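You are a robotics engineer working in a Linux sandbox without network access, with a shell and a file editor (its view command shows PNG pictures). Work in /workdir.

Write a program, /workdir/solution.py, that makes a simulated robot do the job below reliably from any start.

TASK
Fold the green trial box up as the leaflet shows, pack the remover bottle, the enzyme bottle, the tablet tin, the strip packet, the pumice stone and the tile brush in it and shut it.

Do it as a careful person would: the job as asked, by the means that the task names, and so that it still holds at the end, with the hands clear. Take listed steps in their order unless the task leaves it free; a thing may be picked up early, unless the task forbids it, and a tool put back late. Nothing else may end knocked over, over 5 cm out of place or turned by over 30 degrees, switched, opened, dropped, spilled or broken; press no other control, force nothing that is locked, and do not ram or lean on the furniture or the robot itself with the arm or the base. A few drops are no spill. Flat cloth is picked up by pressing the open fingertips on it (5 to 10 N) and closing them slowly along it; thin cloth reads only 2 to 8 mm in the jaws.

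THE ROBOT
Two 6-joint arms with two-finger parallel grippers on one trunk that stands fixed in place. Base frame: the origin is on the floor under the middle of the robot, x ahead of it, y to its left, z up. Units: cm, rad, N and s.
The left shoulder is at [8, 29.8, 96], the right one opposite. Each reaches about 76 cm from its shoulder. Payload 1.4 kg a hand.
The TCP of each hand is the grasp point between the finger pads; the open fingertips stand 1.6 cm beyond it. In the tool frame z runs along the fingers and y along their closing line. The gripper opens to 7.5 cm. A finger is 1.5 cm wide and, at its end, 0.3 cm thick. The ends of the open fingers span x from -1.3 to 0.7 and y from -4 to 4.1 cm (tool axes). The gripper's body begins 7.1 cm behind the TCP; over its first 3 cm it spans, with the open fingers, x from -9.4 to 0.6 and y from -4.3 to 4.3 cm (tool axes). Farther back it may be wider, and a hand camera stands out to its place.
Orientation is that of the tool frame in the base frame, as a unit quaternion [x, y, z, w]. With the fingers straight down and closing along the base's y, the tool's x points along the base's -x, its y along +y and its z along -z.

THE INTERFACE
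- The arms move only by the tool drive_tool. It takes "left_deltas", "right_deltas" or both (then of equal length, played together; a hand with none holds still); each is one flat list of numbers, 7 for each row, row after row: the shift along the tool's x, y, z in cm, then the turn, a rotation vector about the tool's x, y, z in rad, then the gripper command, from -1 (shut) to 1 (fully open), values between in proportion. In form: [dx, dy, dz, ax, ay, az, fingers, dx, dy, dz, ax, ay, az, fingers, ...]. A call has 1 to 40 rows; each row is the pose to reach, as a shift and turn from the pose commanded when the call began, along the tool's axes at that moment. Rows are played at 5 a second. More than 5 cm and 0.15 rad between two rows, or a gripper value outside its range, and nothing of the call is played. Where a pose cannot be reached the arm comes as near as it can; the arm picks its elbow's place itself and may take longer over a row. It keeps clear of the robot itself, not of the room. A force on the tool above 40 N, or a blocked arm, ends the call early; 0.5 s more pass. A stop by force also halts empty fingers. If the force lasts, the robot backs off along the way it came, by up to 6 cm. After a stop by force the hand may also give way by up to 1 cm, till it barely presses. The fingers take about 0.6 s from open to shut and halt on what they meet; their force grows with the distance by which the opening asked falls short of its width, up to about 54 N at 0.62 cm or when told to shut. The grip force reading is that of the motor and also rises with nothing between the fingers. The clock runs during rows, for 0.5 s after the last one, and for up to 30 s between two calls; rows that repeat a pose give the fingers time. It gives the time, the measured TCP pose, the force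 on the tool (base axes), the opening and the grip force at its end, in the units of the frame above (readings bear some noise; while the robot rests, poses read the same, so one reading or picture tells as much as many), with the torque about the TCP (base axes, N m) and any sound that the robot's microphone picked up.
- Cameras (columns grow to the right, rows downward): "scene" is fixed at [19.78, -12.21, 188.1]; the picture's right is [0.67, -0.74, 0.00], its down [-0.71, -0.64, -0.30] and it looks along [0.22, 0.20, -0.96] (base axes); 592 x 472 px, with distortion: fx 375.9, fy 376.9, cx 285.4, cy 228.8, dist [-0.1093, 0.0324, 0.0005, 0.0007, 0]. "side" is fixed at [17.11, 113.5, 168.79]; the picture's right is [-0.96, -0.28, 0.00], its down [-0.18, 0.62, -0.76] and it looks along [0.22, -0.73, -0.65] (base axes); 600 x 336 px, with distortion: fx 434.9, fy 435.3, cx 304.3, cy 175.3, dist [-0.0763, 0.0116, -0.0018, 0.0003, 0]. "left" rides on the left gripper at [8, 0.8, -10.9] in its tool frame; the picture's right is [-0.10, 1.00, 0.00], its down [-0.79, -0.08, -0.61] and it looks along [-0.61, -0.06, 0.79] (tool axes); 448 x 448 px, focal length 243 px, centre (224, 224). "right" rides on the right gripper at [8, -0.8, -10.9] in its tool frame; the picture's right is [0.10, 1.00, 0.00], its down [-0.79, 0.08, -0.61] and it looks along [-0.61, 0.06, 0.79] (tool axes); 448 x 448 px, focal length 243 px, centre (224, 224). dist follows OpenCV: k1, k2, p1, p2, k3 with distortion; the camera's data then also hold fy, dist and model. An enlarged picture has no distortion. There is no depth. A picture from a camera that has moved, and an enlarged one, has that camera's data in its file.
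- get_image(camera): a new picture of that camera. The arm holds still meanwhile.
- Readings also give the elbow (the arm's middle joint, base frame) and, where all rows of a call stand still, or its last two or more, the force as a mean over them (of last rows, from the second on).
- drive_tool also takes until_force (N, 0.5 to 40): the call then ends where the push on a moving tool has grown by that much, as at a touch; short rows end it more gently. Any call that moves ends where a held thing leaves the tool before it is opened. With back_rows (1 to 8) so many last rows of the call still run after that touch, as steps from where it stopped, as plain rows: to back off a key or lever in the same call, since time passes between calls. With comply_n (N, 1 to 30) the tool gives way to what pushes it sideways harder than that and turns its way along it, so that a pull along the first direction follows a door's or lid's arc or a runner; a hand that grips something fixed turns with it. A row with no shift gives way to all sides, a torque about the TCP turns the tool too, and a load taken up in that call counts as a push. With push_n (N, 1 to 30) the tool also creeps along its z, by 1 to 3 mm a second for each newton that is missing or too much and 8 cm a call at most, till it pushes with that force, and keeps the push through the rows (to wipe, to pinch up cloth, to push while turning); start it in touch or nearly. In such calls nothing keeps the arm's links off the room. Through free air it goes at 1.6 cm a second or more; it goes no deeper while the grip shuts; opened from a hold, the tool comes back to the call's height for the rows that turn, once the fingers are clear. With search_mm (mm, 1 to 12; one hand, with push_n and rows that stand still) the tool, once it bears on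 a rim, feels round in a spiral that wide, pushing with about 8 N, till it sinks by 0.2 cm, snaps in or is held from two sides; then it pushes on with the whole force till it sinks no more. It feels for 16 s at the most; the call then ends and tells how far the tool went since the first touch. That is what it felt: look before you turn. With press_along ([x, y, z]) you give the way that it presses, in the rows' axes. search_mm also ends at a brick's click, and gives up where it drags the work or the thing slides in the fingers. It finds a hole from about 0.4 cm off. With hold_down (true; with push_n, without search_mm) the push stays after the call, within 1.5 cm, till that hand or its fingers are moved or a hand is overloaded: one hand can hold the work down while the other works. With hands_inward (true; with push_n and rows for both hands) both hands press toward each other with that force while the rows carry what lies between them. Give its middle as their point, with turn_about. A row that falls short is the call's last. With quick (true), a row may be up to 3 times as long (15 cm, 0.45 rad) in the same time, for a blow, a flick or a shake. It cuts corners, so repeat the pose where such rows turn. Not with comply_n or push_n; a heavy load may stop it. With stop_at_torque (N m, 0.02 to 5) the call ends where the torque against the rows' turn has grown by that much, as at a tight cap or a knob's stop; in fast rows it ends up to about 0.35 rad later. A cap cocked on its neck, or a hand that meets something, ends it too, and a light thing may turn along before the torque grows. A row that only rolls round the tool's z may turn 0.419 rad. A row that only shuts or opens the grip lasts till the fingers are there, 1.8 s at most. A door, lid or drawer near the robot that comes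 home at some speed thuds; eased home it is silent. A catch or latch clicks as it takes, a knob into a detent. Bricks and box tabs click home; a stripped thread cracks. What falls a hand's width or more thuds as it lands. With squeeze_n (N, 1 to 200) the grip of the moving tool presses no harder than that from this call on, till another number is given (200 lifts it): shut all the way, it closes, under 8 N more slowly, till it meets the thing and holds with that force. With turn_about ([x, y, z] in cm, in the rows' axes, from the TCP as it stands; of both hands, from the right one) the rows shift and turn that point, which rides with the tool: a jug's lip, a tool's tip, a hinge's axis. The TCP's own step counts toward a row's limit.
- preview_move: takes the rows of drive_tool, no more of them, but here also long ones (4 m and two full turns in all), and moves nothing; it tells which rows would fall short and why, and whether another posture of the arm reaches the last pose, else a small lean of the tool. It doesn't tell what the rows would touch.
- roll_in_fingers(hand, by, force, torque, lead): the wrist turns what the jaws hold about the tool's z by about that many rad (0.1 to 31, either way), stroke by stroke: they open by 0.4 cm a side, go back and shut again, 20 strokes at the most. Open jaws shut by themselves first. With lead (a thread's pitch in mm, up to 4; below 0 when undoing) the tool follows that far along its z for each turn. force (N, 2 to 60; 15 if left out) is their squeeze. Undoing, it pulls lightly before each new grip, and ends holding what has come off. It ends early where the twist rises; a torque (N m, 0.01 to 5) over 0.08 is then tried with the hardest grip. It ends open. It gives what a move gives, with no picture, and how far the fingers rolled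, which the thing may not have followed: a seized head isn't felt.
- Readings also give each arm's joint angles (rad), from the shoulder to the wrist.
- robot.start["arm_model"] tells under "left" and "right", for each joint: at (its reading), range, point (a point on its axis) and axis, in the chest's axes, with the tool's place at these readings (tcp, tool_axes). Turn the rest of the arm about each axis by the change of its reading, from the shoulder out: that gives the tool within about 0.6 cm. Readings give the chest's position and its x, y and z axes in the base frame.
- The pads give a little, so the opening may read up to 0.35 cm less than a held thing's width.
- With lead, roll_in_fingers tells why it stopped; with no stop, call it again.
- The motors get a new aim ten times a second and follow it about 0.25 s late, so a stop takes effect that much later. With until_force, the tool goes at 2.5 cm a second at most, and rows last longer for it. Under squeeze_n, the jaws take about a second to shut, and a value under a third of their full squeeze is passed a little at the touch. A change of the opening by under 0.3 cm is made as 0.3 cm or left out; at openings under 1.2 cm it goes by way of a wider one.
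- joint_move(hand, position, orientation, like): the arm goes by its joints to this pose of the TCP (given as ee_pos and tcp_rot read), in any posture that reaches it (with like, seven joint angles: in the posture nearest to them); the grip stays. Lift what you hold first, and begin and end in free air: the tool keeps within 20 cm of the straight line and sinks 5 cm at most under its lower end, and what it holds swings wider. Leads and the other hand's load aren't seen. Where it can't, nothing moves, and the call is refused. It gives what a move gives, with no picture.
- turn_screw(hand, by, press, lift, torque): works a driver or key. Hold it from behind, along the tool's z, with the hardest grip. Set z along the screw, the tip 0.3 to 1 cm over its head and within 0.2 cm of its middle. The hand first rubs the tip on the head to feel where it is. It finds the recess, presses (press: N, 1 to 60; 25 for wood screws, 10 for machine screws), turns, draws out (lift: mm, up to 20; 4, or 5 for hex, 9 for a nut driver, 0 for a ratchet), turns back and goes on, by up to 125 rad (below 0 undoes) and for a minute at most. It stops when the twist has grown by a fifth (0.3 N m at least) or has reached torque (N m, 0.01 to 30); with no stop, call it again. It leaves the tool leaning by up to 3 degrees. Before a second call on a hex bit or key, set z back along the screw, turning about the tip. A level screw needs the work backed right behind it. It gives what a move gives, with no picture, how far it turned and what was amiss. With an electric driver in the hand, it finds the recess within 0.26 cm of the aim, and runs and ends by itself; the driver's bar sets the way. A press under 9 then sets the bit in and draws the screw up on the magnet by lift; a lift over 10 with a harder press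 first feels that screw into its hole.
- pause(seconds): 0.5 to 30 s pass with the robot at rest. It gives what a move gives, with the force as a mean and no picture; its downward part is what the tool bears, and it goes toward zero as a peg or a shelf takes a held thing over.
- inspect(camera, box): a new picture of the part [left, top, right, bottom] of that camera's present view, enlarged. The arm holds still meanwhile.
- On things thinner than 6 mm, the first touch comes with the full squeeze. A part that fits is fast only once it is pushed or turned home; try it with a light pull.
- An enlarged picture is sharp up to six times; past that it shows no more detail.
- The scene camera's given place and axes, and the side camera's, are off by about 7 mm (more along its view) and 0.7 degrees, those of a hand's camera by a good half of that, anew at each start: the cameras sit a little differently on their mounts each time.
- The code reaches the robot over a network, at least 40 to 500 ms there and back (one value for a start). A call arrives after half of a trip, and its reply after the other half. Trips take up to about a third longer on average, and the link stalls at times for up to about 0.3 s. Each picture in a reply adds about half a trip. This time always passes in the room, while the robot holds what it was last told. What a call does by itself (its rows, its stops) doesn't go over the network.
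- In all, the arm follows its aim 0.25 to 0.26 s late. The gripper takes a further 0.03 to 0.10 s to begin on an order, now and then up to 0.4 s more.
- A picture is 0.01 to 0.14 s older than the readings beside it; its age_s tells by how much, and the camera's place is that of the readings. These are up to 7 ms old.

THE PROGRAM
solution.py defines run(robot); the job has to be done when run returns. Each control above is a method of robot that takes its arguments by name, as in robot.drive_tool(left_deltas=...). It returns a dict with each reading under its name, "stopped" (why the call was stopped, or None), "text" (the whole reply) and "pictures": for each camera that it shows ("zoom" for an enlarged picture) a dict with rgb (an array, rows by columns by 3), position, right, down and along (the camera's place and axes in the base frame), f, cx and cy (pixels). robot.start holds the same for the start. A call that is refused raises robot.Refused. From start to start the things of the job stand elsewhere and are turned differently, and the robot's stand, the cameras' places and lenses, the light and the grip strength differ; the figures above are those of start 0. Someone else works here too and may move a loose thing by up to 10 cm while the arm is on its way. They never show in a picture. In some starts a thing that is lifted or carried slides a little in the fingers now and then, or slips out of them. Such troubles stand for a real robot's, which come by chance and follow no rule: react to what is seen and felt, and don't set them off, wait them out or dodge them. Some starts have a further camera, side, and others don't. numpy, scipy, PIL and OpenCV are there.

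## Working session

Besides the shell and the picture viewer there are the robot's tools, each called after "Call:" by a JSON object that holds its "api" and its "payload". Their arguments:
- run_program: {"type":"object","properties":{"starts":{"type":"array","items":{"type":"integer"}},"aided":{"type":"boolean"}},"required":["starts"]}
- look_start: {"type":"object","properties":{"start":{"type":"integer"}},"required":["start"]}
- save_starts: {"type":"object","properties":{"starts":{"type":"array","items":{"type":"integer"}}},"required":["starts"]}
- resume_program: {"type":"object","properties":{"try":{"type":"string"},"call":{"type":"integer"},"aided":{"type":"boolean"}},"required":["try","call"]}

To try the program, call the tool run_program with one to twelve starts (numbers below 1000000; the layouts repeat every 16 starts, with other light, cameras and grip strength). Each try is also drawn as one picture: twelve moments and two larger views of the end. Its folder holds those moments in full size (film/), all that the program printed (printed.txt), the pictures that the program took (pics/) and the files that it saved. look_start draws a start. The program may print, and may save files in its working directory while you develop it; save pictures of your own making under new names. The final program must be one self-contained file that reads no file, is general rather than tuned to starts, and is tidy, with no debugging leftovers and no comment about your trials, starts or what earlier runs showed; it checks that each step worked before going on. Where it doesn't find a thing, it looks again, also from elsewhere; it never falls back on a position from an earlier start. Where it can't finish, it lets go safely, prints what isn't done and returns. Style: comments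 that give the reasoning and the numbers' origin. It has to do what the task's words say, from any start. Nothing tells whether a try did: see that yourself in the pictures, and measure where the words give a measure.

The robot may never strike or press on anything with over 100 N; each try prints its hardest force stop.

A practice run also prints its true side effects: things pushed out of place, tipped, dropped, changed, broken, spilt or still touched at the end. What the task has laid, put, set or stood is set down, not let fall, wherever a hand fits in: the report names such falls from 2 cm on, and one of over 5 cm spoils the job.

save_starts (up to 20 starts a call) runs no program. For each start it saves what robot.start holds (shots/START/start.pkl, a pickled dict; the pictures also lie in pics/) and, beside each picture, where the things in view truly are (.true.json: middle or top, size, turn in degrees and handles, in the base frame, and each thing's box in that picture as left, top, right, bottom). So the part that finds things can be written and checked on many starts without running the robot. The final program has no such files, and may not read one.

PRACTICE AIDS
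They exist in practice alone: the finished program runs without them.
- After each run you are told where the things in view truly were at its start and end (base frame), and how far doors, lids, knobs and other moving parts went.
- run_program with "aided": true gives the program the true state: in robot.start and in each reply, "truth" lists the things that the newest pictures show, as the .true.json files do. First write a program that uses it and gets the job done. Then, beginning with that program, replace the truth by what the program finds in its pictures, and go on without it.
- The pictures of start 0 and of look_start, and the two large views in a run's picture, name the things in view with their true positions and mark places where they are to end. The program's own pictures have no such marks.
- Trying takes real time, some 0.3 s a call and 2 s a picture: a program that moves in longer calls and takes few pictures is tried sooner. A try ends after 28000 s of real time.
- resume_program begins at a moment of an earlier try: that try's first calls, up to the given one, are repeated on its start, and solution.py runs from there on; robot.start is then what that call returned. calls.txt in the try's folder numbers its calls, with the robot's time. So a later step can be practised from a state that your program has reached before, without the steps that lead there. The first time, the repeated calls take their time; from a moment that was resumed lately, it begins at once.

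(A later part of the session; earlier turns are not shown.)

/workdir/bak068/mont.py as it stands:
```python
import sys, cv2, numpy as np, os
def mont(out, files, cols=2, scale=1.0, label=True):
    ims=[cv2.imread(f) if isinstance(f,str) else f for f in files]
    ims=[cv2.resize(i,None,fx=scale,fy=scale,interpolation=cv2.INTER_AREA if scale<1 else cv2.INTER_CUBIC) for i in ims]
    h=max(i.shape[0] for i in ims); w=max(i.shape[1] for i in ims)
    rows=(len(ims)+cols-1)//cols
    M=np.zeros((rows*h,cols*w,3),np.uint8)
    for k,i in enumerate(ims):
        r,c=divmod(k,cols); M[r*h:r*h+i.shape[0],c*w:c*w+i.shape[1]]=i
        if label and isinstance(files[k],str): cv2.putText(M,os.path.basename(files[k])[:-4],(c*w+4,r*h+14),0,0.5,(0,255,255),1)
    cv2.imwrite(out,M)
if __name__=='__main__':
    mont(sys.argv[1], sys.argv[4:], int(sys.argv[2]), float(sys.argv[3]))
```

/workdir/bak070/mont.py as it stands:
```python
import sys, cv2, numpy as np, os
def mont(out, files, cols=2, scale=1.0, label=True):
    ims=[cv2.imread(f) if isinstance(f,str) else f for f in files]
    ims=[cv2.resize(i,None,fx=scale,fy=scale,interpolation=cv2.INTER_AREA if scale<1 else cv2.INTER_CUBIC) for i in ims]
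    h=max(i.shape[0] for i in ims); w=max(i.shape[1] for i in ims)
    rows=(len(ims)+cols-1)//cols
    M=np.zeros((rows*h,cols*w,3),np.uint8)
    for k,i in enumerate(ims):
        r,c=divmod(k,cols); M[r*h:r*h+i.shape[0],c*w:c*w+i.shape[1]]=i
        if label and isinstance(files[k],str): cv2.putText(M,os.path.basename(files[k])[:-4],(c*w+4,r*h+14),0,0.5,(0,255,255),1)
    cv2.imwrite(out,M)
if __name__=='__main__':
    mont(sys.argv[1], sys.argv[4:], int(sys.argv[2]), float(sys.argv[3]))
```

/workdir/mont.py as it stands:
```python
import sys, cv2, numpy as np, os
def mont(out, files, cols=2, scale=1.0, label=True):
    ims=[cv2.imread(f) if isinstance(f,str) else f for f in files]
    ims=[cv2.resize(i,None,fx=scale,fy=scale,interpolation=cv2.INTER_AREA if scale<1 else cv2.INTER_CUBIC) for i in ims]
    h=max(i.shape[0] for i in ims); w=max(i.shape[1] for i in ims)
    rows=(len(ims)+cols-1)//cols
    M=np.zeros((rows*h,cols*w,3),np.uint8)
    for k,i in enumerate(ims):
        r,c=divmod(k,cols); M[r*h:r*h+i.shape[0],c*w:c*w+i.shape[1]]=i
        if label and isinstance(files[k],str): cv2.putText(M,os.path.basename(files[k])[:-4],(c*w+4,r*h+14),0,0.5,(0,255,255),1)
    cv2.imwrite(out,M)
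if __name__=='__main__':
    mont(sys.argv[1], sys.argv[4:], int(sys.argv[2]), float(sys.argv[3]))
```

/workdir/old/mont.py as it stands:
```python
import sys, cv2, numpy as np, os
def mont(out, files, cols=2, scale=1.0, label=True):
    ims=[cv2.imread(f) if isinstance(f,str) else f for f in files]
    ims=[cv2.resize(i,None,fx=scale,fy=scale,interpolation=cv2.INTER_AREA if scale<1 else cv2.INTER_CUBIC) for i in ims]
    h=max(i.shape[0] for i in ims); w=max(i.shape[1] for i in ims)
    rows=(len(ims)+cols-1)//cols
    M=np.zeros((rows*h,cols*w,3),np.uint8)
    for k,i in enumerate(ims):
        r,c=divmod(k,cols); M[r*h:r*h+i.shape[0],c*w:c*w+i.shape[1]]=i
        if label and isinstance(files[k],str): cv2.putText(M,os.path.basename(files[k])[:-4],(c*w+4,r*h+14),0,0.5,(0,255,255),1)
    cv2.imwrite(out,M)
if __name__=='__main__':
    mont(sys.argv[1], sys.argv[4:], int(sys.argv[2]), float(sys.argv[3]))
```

```bash
cd /workdir; cat things.py; cat devh.py; cat stub.py; ls runs/071_start151/pics | grep -v json | tr '\n' ' ' | head -c 3000
```

```text
from calib import *

TINTS = dict(wood=(0, 0), shade=(-0.04, -0.22), cut=(-0.12, -0.45), card=CARD_TINT, pale=(0.09, 0.28),
             green=(0.85, 0.66), yellow=(-0.16, -1.2), orange=(-0.28, -0.8), red=(-0.85, -0.5), rust=(-0.27, -0.15),
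             purple=(-0.42, 0.36), lilac=(-0.14, 0.27), blue=(0.75, 1.3))


def brick(u0, u1, width, z0, z1):
    return np.array(list(product((u0, u1), (-width / 2, width / 2), (z0, z1))))


def block(size):
    grid = np.meshgrid(*(np.linspace(-a / 2, a / 2, int(a) + 2) for a in size))
    return np.stack(grid, -1).reshape(-1, 3) + size[2] / 2 * UP


BOTTLE = [brick(-4.4, 2.6, 4.0, 0.1, 2.2), brick(2.6, 4.4, 1.7, 0.4, 1.9)]
TIN = [np.array([(2.55 * np.cos(a), 2.55 * np.sin(a), z) for a in np.radians(range(0, 360, 20)) for z in (0, 2.3)])]
Kind = namedtuple("Kind", "name size solids colours mark spot across")
KINDS = [Kind("remover bottle", (9.0, 4.2, 2.3), BOTTLE, "pale lilac green card yellow orange", ("yellow orange", 0.03), (-5.9, -2.3), U),
         Kind("enzyme bottle", (9.0, 4.2, 2.3), BOTTLE, "orange yellow red rust purple lilac pale cut", ("orange yellow cut", 0.15), (-0.45, -2.3), U),
         Kind("tablet tin", (5.2, 5.2, 2.3), TIN, "pale lilac green card", ("green card", 0.12), (5.5, -4.2), U),
         Kind("strip packet", (8.5, 3.4, 2.0), [brick(-4.2, 4.2, 3.3, 0, 2.0)], "purple lilac red rust orange yellow pale", ("purple lilac red rust", 0.2), (-4.3, 5.3), V),
         Kind("pumice stone", (6.5, 3.4, 2.2), [brick(-3.15, 3.15, 3.2, 0.1, 2.1)], "pale lilac", ("pale", 0.7), (5.6, 1.4), V),
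         Kind("tile brush", (7.2, 2.8, 2.3), [brick(-3.5, 3.5, 2.6, 0.3, 2.4)], "blue green pale lilac", ("blue", 0.25), (5.0, 5.7), V)]
TUMBLED_SHARE = 0.7


def colour_map(view, colours):
    """1 where the nearest of the known tints is one of these, else 0; nan where the view is hidden."""
    if view.nearest is None:
        view.nearest = np.argmin([np.square(view.tint - np.float32(tint)).sum(2) for tint in TINTS.values()], 0)
    return np.isin(view.nearest, [list(TINTS).index(colour) for colour in colours]) + 0 * view.tint[..., 0]


def spot_item(view, kind, near, reach, most=180, allowed=None, on_card=False):
    """The best (score, frame) for this thing within reach (cm) and most (degrees) of a frame, which need not lie on the table."""
    own = colour_map(view, [colour for colour in kind.colours.split() if not (on_card and colour in ("card", "cut"))])
    mark, middle = colour_map(view, kind.mark[0].split()) / kind.mark[1], kind.size[2] / 2 * UP
    solids, found, turns = [points - middle for points in kind.solids], copy(near), 0 if kind.solids is TIN else 1
    for reach, yaws, cell in ((reach, np.arange(-most, most + 1, 10), 0.5), (1.2, np.arange(-10, 11, 2.5), 0.2), (0.4, np.arange(-3, 4, 1.0), 0.1)):
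        score, shift, yaw = search(view, own, mark, solids, found.at(*middle), found.R, reach,
                                   np.unique(turns * np.radians(yaws)), cell, 0.6 if on_card else 1.0, allowed)
        found.p, found.R, found.yaw = found.at(*shift), found.R @ turn(UP, yaw), found.yaw + yaw
    return score, found


def cap_first(view, bottle):
    """The bottle's frame, turned round if its cap shows at the other end."""
    def contrast(place):
        cap, flanks = (np.array(list(product((3.4, 3.7, 4.0), across, [1.5]))) for across in ((-0.3, 0, 0.3), (-1.9, -1.6, 1.6, 1.9)))
        a, b = (np.median(sample(np.log(view.rgb + 6), view.project(points[None] @ place.R.T + place.p))[0], 0) for points in (cap, flanks))
        return np.linalg.norm(a - b)
    other = Frame(*bottle.at(-1.5, 0, 0)[:2], wrap(bottle.yaw + np.pi))
    return other if contrast(other) > contrast(bottle) + 0.3 else bottle


def any_way_up(rig, kind):
    """A thing that has fallen may lie on its side or back, and show little of its mark."""
    return kind._replace(mark=(kind.mark[0], kind.mark[1] / 3)) if kind.name in rig.tumbled else kind


def box_surface(box, name):
    """A frame on the inner face of one of the box's panels."""
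    turned, shift = panel_poses(box.angles)[name]
    surface = Frame(yaw=box.yaw)
    surface.p, surface.R = box.at(*(turned @ (PANEL_CLOUDS[name].mean(0) + CARD / 2 * UP) + shift)), box.R @ turned
    return surface


def look_round(rig):
    """Views with where to search in them (frame, reach, on the card?): the table's halves, the box, then the table from the hands."""
    box = rig.box

    def bare(view):
        view.hide([rig.obstacles["leaflet"], *(plate @ box.R.T + box.p for plate in box.plates())])
        return view
    for camera, side in product(rig.fixed, (1, -1)):
        corners = np.array(list(product((14, 80), (-5 * side, 65 * side), [TABLE])))
        yield bare(rig.zoom(camera, corners, 0)), Frame(47, 30 * side), 35, False
    for surface in (box_surface(box, "base"), box_surface(box, "lid")):
        for view in filter(None, [vantage(rig, free_hands(rig), surface.p, -surface.R[:, 2], 28)]):
            yield view, surface, 9, True
    for x, y in product((30, 58), (45, 20, -20, -45)):
        for view in filter(None, [vantage(rig, free_hands(rig), np.array([x, y, TABLE]), -UP, 36)]):
            yield bare(view), Frame(x, y), 18, False


def vacancy(rig):
    """A test for places that no known thing takes up."""
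    taken = Cloud(*(cloud * [1, 1, 0] for cloud in rig.obstacles.values()))
    return lambda points: (points[..., 0] > 13) & (taken.tree.query(points * [1, 1, 0], distance_upper_bound=2)[0] > 1)


def find_items(rig, kinds):
    """Find these things anywhere on the table or the box."""
    missing, likeliest = list(kinds), {kind.name: (0, None) for kind in kinds}
    for kind in kinds:
        rig.items.pop(kind.name, None)
        rig.obstacles.pop(kind.name, None)
    for view, near, reach, on_card in look_round(rig):
        for kind in missing[:]:
            score, item = spot_item(view, any_way_up(rig, kind), near, reach, allowed=vacancy(rig), on_card=on_card)
            log("  seen", view.camera, kind.name, round(score, 2), item.p[:2], round(np.degrees(item.yaw)))
            score /= 0.5 if on_card else 0.66
            likeliest[kind.name] = max(likeliest[kind.name], (score, item), key=lambda found: found[0])
            if score > 1:
                note_item(rig, kind, item)
                missing.remove(kind)
        if not missing:
            return
    for kind in missing:
        score, item = likeliest[kind.name]
        if score < TUMBLED_SHARE:
            raise Trouble(f"the {kind.name} isn't to be found")
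        note_item(rig, kind, item)
        rig.tumbled.add(kind.name)


def note_item(rig, kind, item):
    rig.items[kind.name], rig.obstacles[kind.name] = item, block(kind.size) @ item.R.T + item.p
"""development harness: logging, truth, checkpoints"""
import numpy as np, pickle, sys, cv2, time, traceback, os
import core
np.set_printoptions(precision=2,suppress=True,linewidth=260)
FILE=open('log.txt','w')
def say(*a): print(*a,file=FILE,flush=True)
core.LOG[0]=say
import job
from job import *
SH={'left side':'near','right side':'far','left back ear':'near back ear','right back ear':'far back ear','left front ear':'near front ear','right front ear':'far front ear',
    'front wall':'front','wall top':'top','inner wall':'inner','back wall':'back','lid':'lid','lid flap':'flap','left lid wing':'near wing','right lid wing':'far wing'}
def short(n): return n.replace('near ','n').replace('far ','f').replace('back ear','BE').replace('front ear','FE')
TIMES={}
class Proxy:
    def __init__(s,robot,n=0,truth=None):
        s.r=robot; s.n=n; s.start=robot.start; s.Refused=robot.Refused; s.truth=truth or {}; s.moved=n; s.t=0; s.note(robot.start)
    def note(s,r):
        for t in r.get('truth',[]) or []:
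            n=t['name'].replace('green trial box ',''); s.truth[SH.get(n,n)]=dict(t,seen=s.n)
    def __getattr__(s,name):
        def f(**k):
            s.n+=1; t=time.time(); r=getattr(s.r,name)(**k); s.last=r
            if name in('get_image','inspect'): s.note(r)
            else: s.moved=s.n
            c=TIMES.setdefault(name,[0,0,0]); c[0]+=1; c[1]+=time.time()-t; now=r.get('t',s.t); c[2]+=now-s.t; s.t=now
            x=[f'{a}:{b}' for a,b in r.items() if not any(w in a for w in('left_','right_','chest','joints allow','pictures','text','truth','taken','times','stop','out of reach')) and a!='t' and b is not None]
            if x: say('   #',s.n,x)
            return r
        return f
    def fresh(s): return {n:t for n,t in s.truth.items() if t['seen']>s.moved}
look0=Rig.look
def look(rig,camera,box=None):
    v=look0(rig,camera,box)
    if isinstance(rig.robot,Proxy):
        p=dict(next(iter(rig.robot.last['pictures'].values()))); p['rgb']=cv2.imencode('.png',p['rgb'])[1]
        v.meta=dict(pic=p,camera=camera,p=v.p,R=v.R,wood=rig.wood.get(camera,WOOD),solids=[np.array(list(product(*zip(*PLATE))))]+[s for h in rig.hands.values() for s in h.solids(h.name!=camera)])
    return v
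Rig.look=look
def unpack(m):
    v=View(dict(m['pic'],rgb=cv2.imdecode(m['pic']['rgb'],1)),m['wood']); v.p,v.R,v.camera=m['p'],m['R'],m['camera']; v.hide(m['solids']); return v
def mine(rig,t):
    """a true place in the program's frame"""
    a,b=rig.first; return Frame(*a.at(*b.local(np.array(t['centre'])))[:2],rad(t['yaw'])+a.yaw-b.yaw)
def angles(T): return ' '.join(f"{short(k)}={t['now']:.0f}" for k,t in sorted(T.items()) if 'now' in t and (abs(t['now'])>1.5 or k in('far','near','front')))
def hooks(rig,assist=False,pics=('shut',)):
    P=rig.robot; os.makedirs('obs',exist_ok=True)
    def peek(tag,*a):
        T=P.fresh()
        if tag=='observed':
            views,free,place,before=a; b=rig.box; t=T.get('green trial box')
            if not hasattr(rig,'first') and P.truth: t0=P.truth['green trial box']; rig.first=Frame(*b.p[:2],b.yaw),Frame(*t0['centre'][:2],rad(t0['yaw']))
            true=t and mine(rig,t)
            pickle.dump(dict(views=[v.meta for v in views],free=free,before=(place,before),box=(*b.p[:2],b.yaw),angles=b.angles,truth=T,true=true and (*true.p[:2],true.yaw)),open(f'obs/{P.n:03d}.pkl','wb'))
            err=true and np.r_[true.local(b.p)[:2],np.degrees(wrap(b.yaw-true.yaw))]
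            bad=[n for n in free if n in T and abs(T[n]['now']-b.angles[n])>8]+(['pose'] if t and not b.angles.get('base') and apart(true,b)>0.8 else [])
            say(f'  [{P.n} t{P.t:.0f}]','VISBAD '+str(bad) if bad else 'est',b.p[:2],round(np.degrees(b.yaw),1),{short(n):round(b.angles[n]) for n in free},'err',err,'TRUE',angles(T))
            if assist:
                for n in bad:
                    if n=='pose': b.place(*true.p[:2],true.yaw)
                    else: b.angles[n]=T[n]['now']
        elif tag=='item':
            view,kind,found=a; t=T.get(kind.name); true=t and mine(rig,t)
            pickle.dump(dict(views=[view.meta],kind=kind.name,found=(found.p,found.R),truth=T),open(f'obs/{P.n:03d}_item.pkl','wb'))
            if t: say(f'  [{P.n}] item err',true.local(found.p)[:2],round((np.degrees(found.yaw-true.yaw)+90)%180-90),'z',t['centre'][2],'tilt',t['tilt'],'in box',rig.box.local(true.p)[:2])
        elif P.truth:
            cam=rig.holder.hand.other.name if rig.holder else 'scene'; v=rig.look(cam)
            if tag in pics: keep(v,f'{tag}{P.n}_{cam}')
            say(f'  [{P.n}] {tag}:',angles(P.fresh()))
    core.LOG[1]=peek
def keep(view,name,box=None):
    im=view.rgb[:,:,::-1]; im=np.clip(im*(110/np.median(im)),0,255).astype(np.uint8)
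    if box is not None:
        im[np.isnan(view.card)]//=2
        for x in rim(view,*box.seen_from(view),panel_poses(box.angles)).px: cv2.circle(im,tuple(np.round(x).astype(int)),1,(0,0,255),-1)
    if name: cv2.imwrite(name+'.png',im)
    return im
def save(rig):
    P=rig.robot; rig.robot=None; reply,rig.reply=getattr(rig,'reply',None),None; fixed=rig.fixed; rig.fixed={c:copy(v) for c,v in fixed.items()}
    for v in rig.fixed.values(): v.rgb=v.tint=v.card=None
    pickle.dump((rig,P.n,P.truth),open(f'obs/st_{P.n}.pkl','wb')); rig.robot,rig.reply,rig.fixed=P,reply,fixed
def load(robot,run,n):
    rig,n,truth=pickle.load(open(f'/workdir/runs/{run}/obs/st_{n}.pkl','rb')); rig.robot=robot and Proxy(robot,n,truth); rig.__dict__.setdefault('laid',set()); rig.__dict__.setdefault('tumbled',set()); rig.__dict__.setdefault('overbent',{}); rig.__dict__.setdefault('ajar',True); rig.__dict__.setdefault('chance',np.random.default_rng(1)); return rig
def play(rig,first=0,last=8,**k):
    """the job's stages with a checkpoint before each step"""
    hooks(rig,**k)
    def logger(*a):
        if a[0]=='STEP': save(rig); a=(*a,f'@{rig.robot.n}',f't{rig.robot.t:.0f}',time.strftime('%H:%M'))
        if not a[0].startswith('   travel') or a[-1]>0: say(*a)
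    core.LOG[0]=logger
    for number in range(first,last+1):
        logger('STEP',f'== stage {number}')
        try: carry_out(rig,STAGES[number][1])
        except (Trouble,rig.robot.Refused) as e:
            say('FAILED',number,e,[f"{f.name}:{f.lineno}" for f in traceback.extract_tb(sys.exc_info()[2])][1:]); rig.back_off(); return
    logger('STEP','== end'); say('DONE')
def guard(f):
    def run(robot):
        t=time.time(); say('began',time.strftime('%H:%M:%S'))
        try: f(robot)
        except Exception: say("EXC",[f"{f.name}:{f.lineno}" for f in traceback.extract_tb(sys.exc_info()[2])][1:],repr(sys.exc_info()[1]))
        say('took %.0f s, cpu %.0f'%(time.time()-t,time.process_time()),'calls,real,robot:',{k:np.round(v).tolist() for k,v in TIMES.items()})
    return run
job.print=say
def explain(rig,ways,walls=(),others=()):
    for w in ways:
        q=w.joints()
        if q is None: print('  no ik'); continue
        H=w.hand; c,a,r,sl=b=H.body(q,w.width,w.force)
        print('  q',q,'plate %.1f %.1f'%(plate_gap(c,r),plate_gap(a,r)),'slack %.1f'%sl,'table %.1f'%((c[8:,2]-r[8:]).min()-TABLE),
          ' '.join('%s %.1f'%(k[:4],Cloud(o).gap(c,r)) for k,o in rig.obstacles.items() if Cloud(o).gap(c,r)<3),'walls %.1f'%Cloud(*walls).gap(c[8:],r[8:]),'other %.1f'%min([mutual_gap(b,o) for o in others]+[99]))
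import sys; sys.path.insert(0,'/workdir')
from devh import *
@guard
def run(robot):
    play(Rig(Proxy(robot)))
000_left.png 000_right.png 000_scene.png 000_side.png 003_scene.png 004_side.png 005_zoom.png 007_zoom.png 008_zoom.png 009_zoom.png 010_scene.png 011_side.png 013_left.png 016_left.png 018_left.png 021_left.png 023_left.png 026_left.png 028_left.png 031_left.png 034_left.png 037_left.png 039_left.png 042_left.png 045_zoom.png 048_right.png 050_right.png 053_right.png 055_right.png 058_right.png 060_right.png 063_right.png 065_right.png 068_right.png 070_right.png 073_right.png 075_right.png 078_zoom.png 079_zoom.png 080_zoom.png 081_zoom.png 082_zoom.png 085_left.png 088_left.png 090_left.png 093_left.png 096_right.png 098_right.png 101_left.png 105_left.png 109_right.png 111_right.png 114_right.png 123_right.png 124_zoom.png 126_right.png 136_right.png 137_zoom.png 139_right.png 148_right.png 149_zoom.png 153_left.png 162_left.png 163_zoom.png 168_zoom.png 169_left.png 173_zoom.png 174_left.png 179_zoom.png 180_left.png 195_zoom.png 196_left.png 197_right.png 201_zoom.png 202_left.png 207_zoom.png 208_left.png 214_zoom.png 215_left.png 219_zoom.png 220_left.png 225_zoom.png 226_left.png 241_zoom.png 242_left.png 243_right.png 246_zoom.png 247_left.png 252_zoom.png 253_left.png 259_zoom.png 260_left.png 264_zoom.png 265_left.png 268_left.png 270_zoom.png 271_left.png 275_zoom.png 276_left.png 278_left.png 284_zoom.png 285_right.png 289_zoom.png 290_right.png 292_right.png 294_zoom.png 295_right.png 300_zoom.png 301_right.png 303_right.png 308_zoom.png 309_right.png 312_zoom.png 313_right.png 315_zoom.png 316_right.png 320_zoom.png 321_right.png 323_zoom.png 324_right.png 331_zoom.png 332_right.png 338_zoom.png 339_right.png 347_zoom.png 348_right.png 352_zoom.png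 353_left.png 360_zoom.png 361_left.png 364_zoom.png 365_right.png 368_zoom.png 375_zoom.png 376_left.png 377_zoom.png 378_left.png 385_zoom.png 386_left.png 389_zoom.png 390_zoom.png 395_zoom.png 396_left.png 401_zoom.png 402_right.png 404_right.png 409_zoom.png 410_right.png 414_right.png 415_zoom.png 416_right.png 418_right.png 423_zoom.png 424_right.png 429_right.png 430_zoom.png 431_right.png 433_right.png 438_zoom.png 439_right.png 443_right.png 444_zoom.png 445_right.png 448_left.png 454_zoom.png 455_left.png 459_left.png 460_zoom.png 461_left.png 463_left.png 465_zoom.png 466_zoom.png 467_zoom.png 472_right.png 474_zoom.png 475_zoom.png 479_right.png 481_zoom.png 482_zoom.png 487_right.png 489_zoom.png 490_zoom.png 494_right.png 497_zoom.png 498_zoom.png 499_zoom.png 500_zoom.png 505_right.png 507_zoom.png 508_zoom.png 512_right.png 514_zoom.png 515_zoom.png 517_right.png 519_zoom.png 520_zoom.png 525_right.png 528_zoom.png 529_zoom.png 530_zoom.png 531_zoom.png 535_right.png 537_zoom.png 538_zoom.png 543_right.png 545_zoom.png 546_zoom.png 550_right.png 552_zoom.png 553_zoom.png 557_right.png 560_zoom.png 561_zoom.png 562_zoom.png 563_zoom.png 568_right.png 570_right.png 572_zoom.png 573_zoom.png 577_right.png 579_zoom.png 580_zoom.png 584_right.png 587_zoom.png 
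```

```bash
cd /workdir; P=runs/071_start151/pics; python mont.py /tmp/a.png 4 0.7 $P/000_scene.png $P/000_side.png $P/078_zoom.png $P/079_zoom.png $P/080_zoom.png $P/081_zoom.png $P/082_zoom.png $P/463_left.png $P/465_zoom.png $P/466_zoom.png $P/467_zoom.png $P/472_right.png; cat runs/071_start151/printed.txt | cut -c1-200 | head -30; sed -n '455,500p' runs/071_start151/calls.txt | cut -c1-200
```

```text
Trouble while trying to pack the pumice stone: the hands find no room to take the pumice stone
Trouble while trying to pack the pumice stone: the pumice stone can't be taken
Trouble while trying to pack the pumice stone: the hands find no room to take the pumice stone
Trouble while trying to pack the pumice stone: the pumice stone can't be taken
Beginning the stage again: couldn't pack the pumice stone
Trouble while trying to pack the pumice stone: the hands find no room to take the pumice stone
Trouble while trying to pack the pumice stone: the pumice stone can't be taken
Trouble while trying to pack the pumice stone: the hands find no room to take the pumice stone
Trouble while trying to pack the pumice stone: the pumice stone can't be taken
Stopped: couldn't pack the pumice stone. Not done: pack the things, shut the lid.
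455 1278.7 s inspect
456 1288.9 s drive_tool
457 1293.0 s drive_tool
458 1300.1 s drive_tool
459 1300.3 s get_image
460 1305.4 s drive_tool
461 1305.5 s inspect
462 1306.5 s inspect
463 1312.4 s drive_tool
464 1312.5 s get_image
465 1317.7 s drive_tool
466 1317.8 s inspect
467 1318.7 s inspect
468 1328.8 s drive_tool
469 1332.9 s drive_tool
470 1337.6 s drive_tool
471 1337.7 s get_image
472 1341.0 s drive_tool
473 1345.1 s drive_tool
474 1345.3 s inspect
475 1345.6 s inspect
476 1346.3 s inspect
477 1353.0 s inspect
478 1371.7 s drive_tool
479 1375.8 s drive_tool
480 1381.4 s drive_tool
481 1381.5 s get_image
482 1386.4 s drive_tool
483 1386.6 s inspect
484 1387.2 s inspect
485 1396.5 s drive_tool
486 1400.5 s drive_tool
487 1405.2 s drive_tool
488 1405.4 s get_image
489 1410.3 s drive_tool
490 1410.4 s inspect
491 1411.1 s inspect
492 1419.9 s drive_tool
493 1424.0 s drive_tool
494 1430.9 s drive_tool
495 1431.0 s get_image
496 1436.1 s drive_tool
497 1436.2 s inspect
498 1436.9 s inspect
499 1446.2 s drive_tool
500 1450.3 s drive_tool
```

View /tmp/a.png

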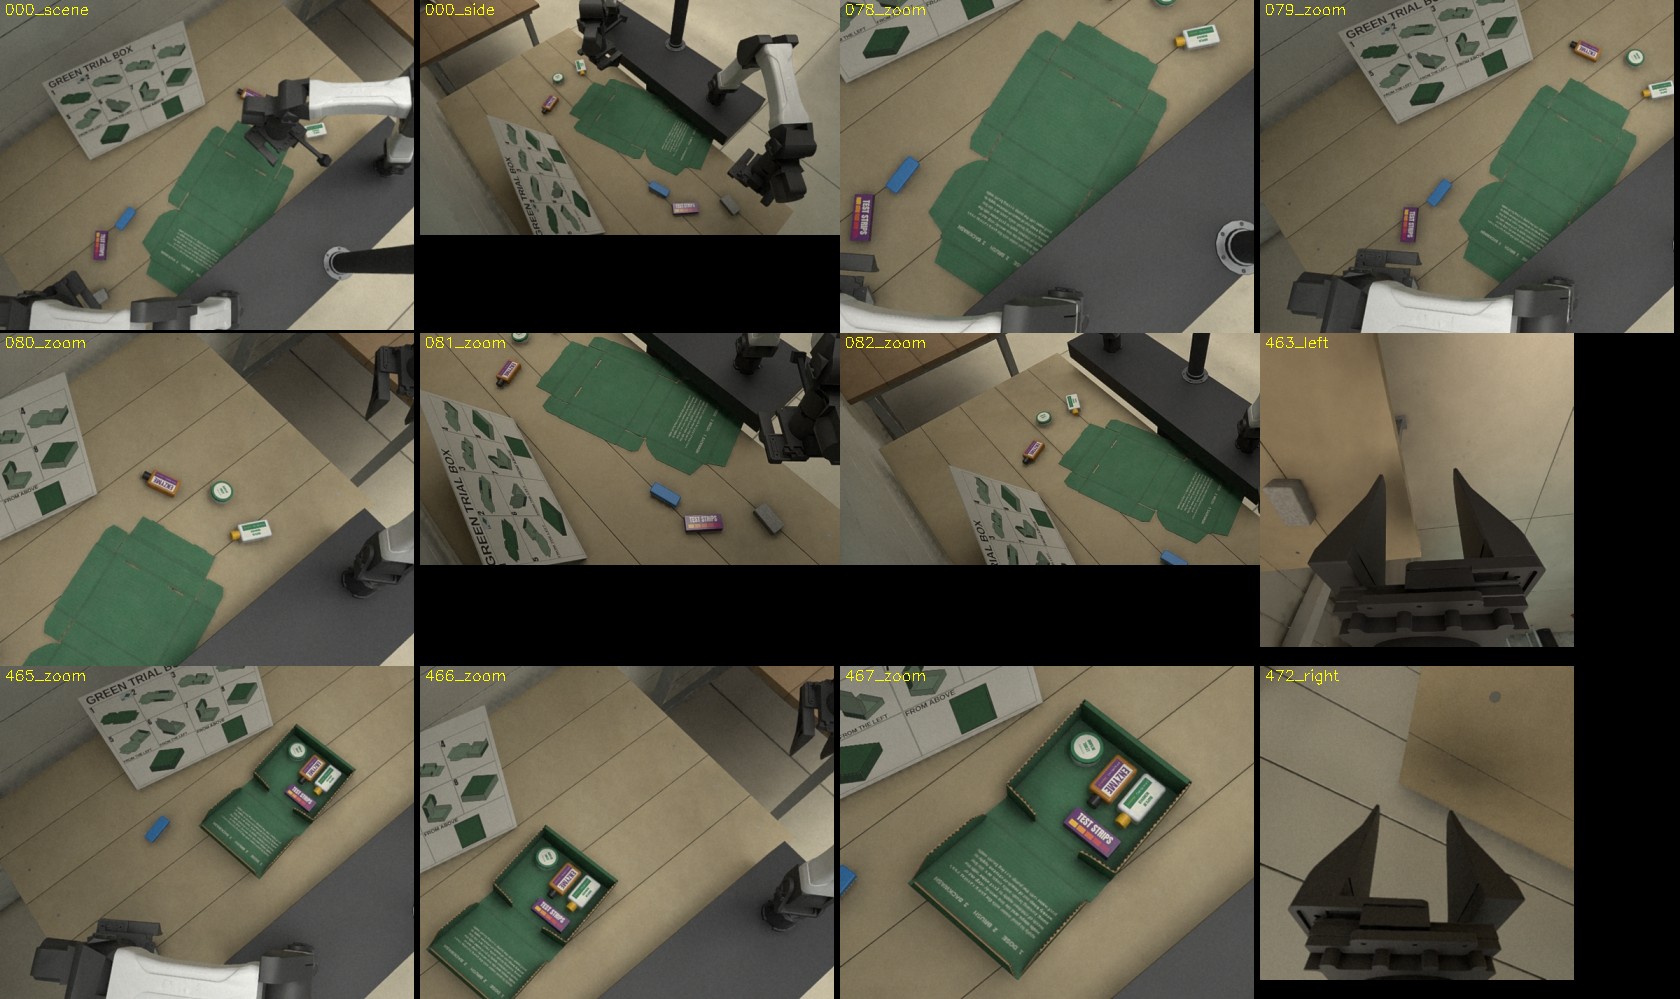

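```bash
cd /workdir; grep -n "^def \|^class " vis.py calib.py | tr '\n' ' '; echo; sed -n '/^class View/,/^def rim/p' vis.py | head -120; sed -n '/^def search/,/^def /p' vis.py
```

```text
vis.py:6:def mirrored(points): vis.py:10:def symmetric(half): vis.py:14:def _panels(): vis.py:38:def panel_poses(angles): vis.py:51:def _rim(spacing=0.8): vis.py:66:def folded(poses, flat, panel): vis.py:76:def pose_of(pic): vis.py:81:class View: vis.py:138:def sample(image, px): vis.py:143:def faces(R, t, poses): vis.py:151:def part_of(line, keep): vis.py:155:def rim(view, R, t, poses): vis.py:170:def outline(view, R, t, poses): vis.py:179:def across(image, line, offsets): vis.py:187:def find_edges(view, line, span): vis.py:205:def align(views, state, start, spread, spans, guess=None): vis.py:239:def cast(solids, eye, half, cell): vis.py:248:def search(view, own, mark, solids, origin, axes, reach, yaws, cell, border, allowed=None): calib.py:11:def locate(box, views, reach, turns): calib.py:19:def refine(box, views, free, spans): calib.py:33:def scan(box, views, name, reach): calib.py:53:def settle(box, views): calib.py:64:def make_out(box, views, free): calib.py:74:def sees_box(hand, box): calib.py:80:def free_hands(rig): calib.py:84:def vantage(rig, hands, place, way, distance): calib.py:98:def observe(rig, *free, way=None): calib.py:128:def find_room(view, box): calib.py:154:def card_cast(views): calib.py:159:def find_blank(rig): calib.py:185:def survey_poses(rig, hand, count): calib.py:206:def calibrate(hand, shots, box, spans): calib.py:217:def survey(rig, hand): calib.py:236:def get_bearings(rig): 
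class View:
    def __init__(self, pic, wood=WOOD):
        self.p, self.R = pose_of(pic)
        self.f = np.array([pic["f"], pic.get("fy", pic["f"])], float)
        self.c = np.array([pic["cx"], pic["cy"]], float) - 0.5
        self.dist, self.distant = pic.get("dist"), self.p[2] > TABLE + 70
        self.rgb = cv2.GaussianBlur(pic["rgb"].astype(np.float32), (0, 0), 0.8)
        self.size = np.array(self.rgb.shape[1::-1])
        logs = np.log(self.rgb + 6)
        logs[..., 0] = np.where(self.rgb[..., 0] > 248, np.maximum(logs[..., 0], logs[..., 1] - wood[0]), logs[..., 0])
        self.tint = (logs[..., 1:] - logs[..., :1] - wood).astype(np.float32)
        self.tint[self.rgb.min(2) > 245] = 0.09, 0.26
        green, blue, light = self.tint[..., 0], self.tint[..., 1], self.rgb.mean(2)
        card, table = (green > 0.35) & (blue < green + 0.3), np.hypot(green, blue) < 0.12
        dark = max(1.15 * np.percentile(light[card], 75) if card.sum() > 2000 else 0,
                   0.72 * np.median(light[table]) if table.sum() > 2000 else 0)
        grey = (np.abs(green - 0.09) < 0.11) & (np.abs(blue - 0.33) < 0.2)
        self.tint[grey & (light < min(dark, 170) * (1 if self.distant else 0.5))] = np.nan
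        self.nearest = None
        self.card = np.where(blue < green + 0.3, np.clip((green - 0.27) / 0.08, -1, 1), np.nan)

    def lens(self, C):
        """Pixels of points given in the camera's frame."""
        xy = C[..., :2] / np.maximum(C[..., 2:], 0.01)
        if self.dist is not None:
            k1, k2, p1, p2, _ = self.dist
            x, y = xy[..., 0], xy[..., 1]
            r = np.minimum(x * x + y * y, 2.0)
            f = 1 + k1 * r + k2 * r * r
            xy = np.stack([x * f + 2 * p1 * x * y + p2 * (r + 2 * x * x), y * f + p1 * (r + 2 * y * y) + 2 * p2 * x * y], -1)
        return np.clip(xy * self.f + self.c, -3e4, 3e4)

    def project(self, X):
        return self.lens((np.asarray(X, float) - self.p) @ self.R)

    def holds(self, px):
        return ((px >= 0) & (px <= self.size - 1)).all(-1)

    def mask(self, polygons, scale=1.0):
        """The pixels that these convex polygons, given in the camera's frame, cover."""
        mask = np.zeros(np.round(self.size[::-1] * scale).astype(int), np.uint8)
        for C in polygons:
            ahead = C[:, 2] > 1
            if not ahead.all():
                step, cut = np.roll(C, -1, 0) - C, ahead != np.roll(ahead, -1)
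                C = np.vstack([C[ahead], C[cut] + step[cut] * (1 - C[cut, 2:]) / step[cut, 2:]])
            if len(C):
                px = (self.lens(C) + 0.5) * scale - 0.5
                cv2.fillConvexPoly(mask, cv2.convexHull(np.round(px * 8).astype(np.int32)), 1, shift=3)
        return mask

    def hide(self, solids):
        """Blank out what lies behind these convex solids."""
        mask = self.mask([(corners - self.p) @ self.R for corners in solids]) > 0
        self.tint[mask] = self.card[mask] = np.nan


def sample(image, px):
    px = px.astype(np.float32)
    return cv2.remap(image, px[..., 0], px[..., 1], cv2.INTER_LINEAR, borderMode=cv2.BORDER_CONSTANT, borderValue=[np.nan] * 4)


def faces(R, t, poses):
    """The panels' corners, for a box whose frame lies at (R, t)."""
    return [(corners @ turned.T + shift) @ R.T + t for corners, (turned, shift) in zip(CORNERS, poses.values())]


Outline = namedtuple("Outline", "flat panel px normal scale")


def part_of(line, keep):
    return Outline(*(part[keep] for part in line))


def rim(view, R, t, poses):
def search(view, own, mark, solids, origin, axes, reach, yaws, cell, border, allowed=None):
    """Best (score, shift, yaw) for solids that stand on a plane: they should show their own colours, and a border round them not.

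    own and mark are maps of the picture (nan: hidden); the mean of mark over the solids has to reach 1.
    """
    half = int((1.2 * max(np.linalg.norm(points, axis=1).max() for points in solids) + border) / cell) + 1
    steps = np.arange(-half - int(reach / cell), half + int(reach / cell) + 1) * cell
    shifts = np.dstack(np.meshgrid(steps, steps, [0], indexing="ij"))
    plan = sample(np.dstack([own, mark, own * 0 + 1]).astype(np.float32), view.project(origin + shifts @ axes.T))
    plan, shifts = np.nan_to_num(plan), shifts[half:-half, half:-half]
    allowed = 1 if allowed is None else allowed(origin + shifts @ axes.T)
    disc, best = cv2.getStructuringElement(cv2.MORPH_ELLIPSE, (2 * round(border / cell) + 1,) * 2), (0, np.zeros(3), 0)
    for yaw in yaws:
        body = cast([points @ turn(UP, yaw).T for points in solids], (view.p - origin) @ axes, half, cell)
        inner, outer = (cv2.filter2D(plan, -1, part / np.float32(part.sum()))[half:-half, half:-half] for part in (body, cv2.dilate(body, disc) - body))
        seen, seen_round = np.maximum(inner[..., 2], 0.6), np.maximum(outer[..., 2], 0.5)
        contrast = inner[..., 0] / seen - 1 + (outer[..., 2] - outer[..., 0]) / seen_round
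        score = contrast * np.minimum(inner[..., 1] / seen, 1) * allowed
        if score.max() > best[0]:
            shift = shifts[score > score.max() - 0.004].mean(0) if reach < 3 else shifts.reshape(-1, 3)[score.argmax()]
            best = score.max(), shift, yaw
    return best
```

```bash
cd /workdir; sed -n '/^def get_bearings/,/^def survey/p' calib.py; sed -n '/^def vantage/,$p' calib.py; cat runs/071_start151/pics/081_zoom.json
```

```text
def get_bearings(rig):
    rig.swing({hand: [np.r_[hand.goal[0], PARK[1:]], PARK] for hand in rig.hands.values()}, 7.5)
    find_blank(rig)
    rooms = [find_room(rig.look(camera), rig.box) for camera in rig.fixed]
    rig.obstacles["leaflet"] = max(rooms, key=lambda room: room[0])[1]
    rig.edge = rooms[list(rig.fixed).index("scene")][2] + 1
    log("room", [(round(room[0], 2), room[1][22, :2], room[2]) for room in rooms])
def vantage(rig, hands, place, way, distance):
    """Bring a hand's camera to where it sees this place from that distance, looking as nearly as possible along way."""
    def options():
        for hand, azimuth, tilt, spin in product(hands, range(0, 360, 45), (5, 20, 35, 50), range(-135, 181, 45)):
            R, width = leaning(azimuth, tilt, spin), 7.5 if hand.load is None else hand.opening
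            pose = To(hand, place, R, EYE + distance * SIGHT, width, np.zeros(3), 1)
            yield 4 * np.linalg.norm(R @ SIGHT - unit(way)), pose, [pose]
    padded = [cloud + 1.5 * UP for cloud in (*rig.obstacles.values(), rig.box.cloud())]
    pose = Site(padded, other=rig.holder and rig.holder.hand.body_now()).choose(options()).result
    if pose:
        rig.go(pose)
        return rig.look(pose.hand.name)


def observe(rig, *free, way=None):
    """Find where the box is now and how far these folds stand, if so wished from a hand that looks along way; look again from elsewhere while that stays unclear."""
    box, angles = rig.box, dict(rig.box.angles)
    place, middle = (*box.p[:2], box.yaw), box.cloud(free[:1] or PANELS).mean(0)
    views = [rig.zoom("scene", box.cloud(), 20)]
    views += [rig.look(hand.name) for hand in free_hands(rig) if sees_box(hand, box)]
    views += filter(None, [way is not None and vantage(rig, free_hands(rig), middle, way, 28)])
    for effort in range(4):
        if effort == 1:
            views += [rig.zoom("side", box.cloud(), 20)] if "side" in rig.fixed else []
        elif effort == 2:
            views += filter(None, [vantage(rig, free_hands(rig), middle, -UP, 30)])
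        elif effort == 3:
            for hand in free_hands(rig):
                rig.park(hand)
            views = [rig.zoom(camera, box.cloud(), 50) for camera in rig.fixed]
        box.place(*place)
        box.angles = dict(angles)
        fit, sure = make_out(box, views, free)
        log("  observe", effort, [view.camera for view in views], fit.count, np.array(fit.shares), fit.spread[:2], round(sure, 1), box.p[:2] - place[:2], round(np.degrees(box.yaw - place[2]), 1))
        matches = fit.share > 0.7 - 0.03 * effort and fit.count > 50
        if matches and fit.spread[:2].max() < 0.3 and (effort > 1 or sure > 2):
            peek("observed", views, free, place, angles)
            return apart(box, Frame(*place))
    peek("observed", views, free, place, angles)
    box.place(*place)
    box.angles = angles
    raise Trouble("the box can't be made out")


def find_room(view, box):
    """The leaflet, as a cloud of points, and the table's near edge."""
    tint = sample(view.tint, view.project(PLAN))
    green, blue = tint[..., 0], tint[..., 1]
    blank = Cloud(box.cloud()).tree.query(PLAN, distance_upper_bound=2)[0] < 1
    wood = (np.abs(green) < 0.07) & (np.abs(blue + 0.04) < 0.15) | blank & (green > 0.2)
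    paper = (blue > 0.15) & (green < 0.22)
    x, y = PLAN[..., 0], PLAN[..., 1]
    plan, feet = (1.0 * paper - wood).astype(np.float32), []
    for yaw in np.radians(range(-20, 21, 2)):
        u, v, _ = np.moveaxis((PLAN[:41, :121] - PLAN[20, 60]) @ turn(UP, yaw), -1, 0)
        strip = (u > 0) & (u < 4)
        sheet, before = strip & (np.abs(v) < LEAFLET_WIDTH / 2), (u > -3) & (u < 0) & (np.abs(v) < 26)
        flanks = strip & (np.abs(np.abs(v) - LEAFLET_WIDTH / 2 - 2.5) < 2)
        pattern = sheet / sheet.sum() - 0.6 * before / before.sum() - 0.4 * flanks / flanks.sum()
        score = cv2.filter2D(plan, -1, pattern.astype(np.float32)) * (x > box.p[0] + 12) * (x < 82) * (np.abs(y) < 30)
        feet.append((score.max(), x.flat[score.argmax()], y.flat[score.argmax()], yaw))
    score, *foot = max(feet)
    foot = Frame(*foot)
    width, length = (a.ravel() for a in np.meshgrid(np.arange(-22, 23.0), np.arange(0, 32.0)))
    leaflet = np.column_stack([length * np.sin(rad(32)), width, length * np.cos(rad(32))]) @ foot.R.T + foot.p
    share = np.cumsum((wood | (green > 0.35)).mean(1))
    rows = np.arange(16, 72)
    return score, leaflet, x[rows[np.argmax(share[rows + 6] - 2 * share[rows] + share[rows - 6])], 0]


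def card_cast(views):
    """The table's colour in a camera, which has a cast of its own, from that of the card."""
    return WOOD + np.median(np.concatenate([view.tint[view.card > 0.9] for view in views]), 0) - CARD_TINT


def find_blank(rig):
    """Find the flat blank, and correct the fixed cameras' places so that they agree on it."""
    box = Box(42, 0, 0)
    if locate(box, [rig.look(camera) for camera in rig.fixed], 24, range(-180, 180, 3)) < 0.5:
        raise Trouble("the blank isn't to be seen")
    views, poses = [rig.zoom(camera, box.cloud(), 15) for camera in rig.fixed], panel_poses({})
    for view in views:
        view.card[view.mask(faces(*box.seen_from(view), poses)) == 0] = np.nan
        if np.sum(view.card > 0.9) > 2000:
            rig.wood[view.camera] = card_cast([view])
    views = [rig.zoom(camera, box.cloud(), 15) for camera in rig.fixed]

    def cameras(x):
        return [(view.p + error[:3], view.R @ rotmat(error[3:])) for view, error in zip(views, x[3:].reshape(-1, 6))]

    def state(x):
        return [(R.T @ turn(UP, x[2]), R.T @ (np.r_[x[:2], TABLE] - p), poses) for p, R in cameras(x)]
    fit = align(views, state, np.r_[box.p[:2], box.yaw, np.zeros(6 * len(views))], np.r_[3, 3, 0.1, np.tile(MOUNT_PRIOR, len(views))], (4, 4, 2.5, 1.5, 0.8, 0.5))
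    log("blank", fit.x[:2], np.degrees(fit.x[2]).round(1), fit.count, np.array(fit.shares))
    if fit.share < 0.6:
        raise Trouble("the blank's outline can't be made out")
    for view, (p, R) in zip(views, cameras(fit.x)):
        rig.fixed[view.camera].p, rig.fixed[view.camera].R = p, R
    rig.box = Box(*fit.x[:3])


def survey_poses(rig, hand, count):
    """Postures from which the hand's camera sees the blank, as unlike each other as can be."""
    box, rng, options = rig.box, rig.chance, []
    site = Site([*rig.obstacles.values(), box.cloud()], other=hand.other.body_now())
    for _ in range(3000):
        p = box.at(rng.uniform(-14, 14), rng.uniform(-15, 15) + 6 * hand.side, rng.uniform(9, 18))
        spin = rng.uniform(0, 2 * np.pi)
        R = frame([rng.uniform(-0.4, 0.7), rng.uniform(-0.7, 0.7), -1], [np.cos(spin), np.sin(spin), 0])
        eye, sight = p + R @ EYE, R @ SIGHT
        if sight[2] < -0.5 and np.linalg.norm(eye + sight * (TABLE - eye[2]) / sight[2] - box.at(0, 5, 0)) < 16:
            pose = To(hand, p, R, np.zeros(3), 7.5, np.zeros(3), 1)
            if site.rate(0, pose, [pose]).margin > 3 and pose.joints()[2] > 0.7:
                options.append(pose.joints())
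        if len(options) == 50:
            break
    poses = [min(options, key=lambda q: np.abs(q - [0.6, 0.4, 1.8, 0.8, 1.57, 0]).sum())]
    while len(poses) < count:
        poses.append(max(options, key=lambda q: min(np.linalg.norm((q - c) * [2, 2, 2, 1.5, 2, 0.7]) for c in poses)))
    return poses


def calibrate(hand, shots, box, spans):
    poses = panel_poses(box.angles)

    def state(x):
        hand.set_error(x)
        return [(R.T @ box.R, R.T @ (box.p - p), poses) for p, R in (hand.camera(view.q) for view in shots)]
    fit = align(shots, state, np.zeros(18), ERROR_PRIOR, spans, hand.error)
    hand.set_error(fit.x)
    return fit


def survey(rig, hand):
    """Fit the arm's errors to pictures of the blank that its camera takes from a dozen postures."""
    for _ in range(3):
        hand.set_error(np.zeros(18))
        rig.wood.pop(hand.name, None)
        poses, shots = survey_poses(rig, hand, 12), []
        while poses:
            rig.travel(hand, poses.pop(int(np.argmin([np.abs(q - hand.goal).max() for q in poses]))), 7.5)
            shots.append(rig.look(hand.name))
            calibrate(hand, shots, rig.box, (4, 4, 3, 2, 1, 0.6) if len(shots) < 4 else (2.5, 1.2, 0.6))
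        fit = calibrate(hand, shots, rig.box, (0.6, 0.4))
        rig.wood[hand.name] = card_cast(shots)
        log("CAL", hand.name, round(fit.share, 2), np.array(fit.shares), hand.error * np.r_[[1000] * 9, [1] * 6, [1000] * 3])
        rig.park(hand)
        if observe(rig) < 0.7 and fit.share > 0.8:
            return
    raise Trouble(f"the {hand.name} arm's camera doesn't agree with the blank")


def get_bearings(rig):
    rig.swing({hand: [np.r_[hand.goal[0], PARK[1:]], PARK] for hand in rig.hands.values()}, 7.5)
    find_blank(rig)
    rooms = [find_room(rig.look(camera), rig.box) for camera in rig.fixed]
    rig.obstacles["leaflet"] = max(rooms, key=lambda room: room[0])[1]
    rig.edge = rooms[list(rig.fixed).index("scene")][2] + 1
    log("room", [(round(room[0], 2), room[1][22, :2], room[2]) for room in rooms])
{"position": [71.95, 56.59, 167.08], "right": [-0.7298, 0.6836, 0.0], "down": [0.5718, 0.6105, -0.548], "along": [-0.3746, -0.4, -0.8365], "f": 571.4, "cx": 296.7, "cy": 94.6, "age_s": 0.046}
```

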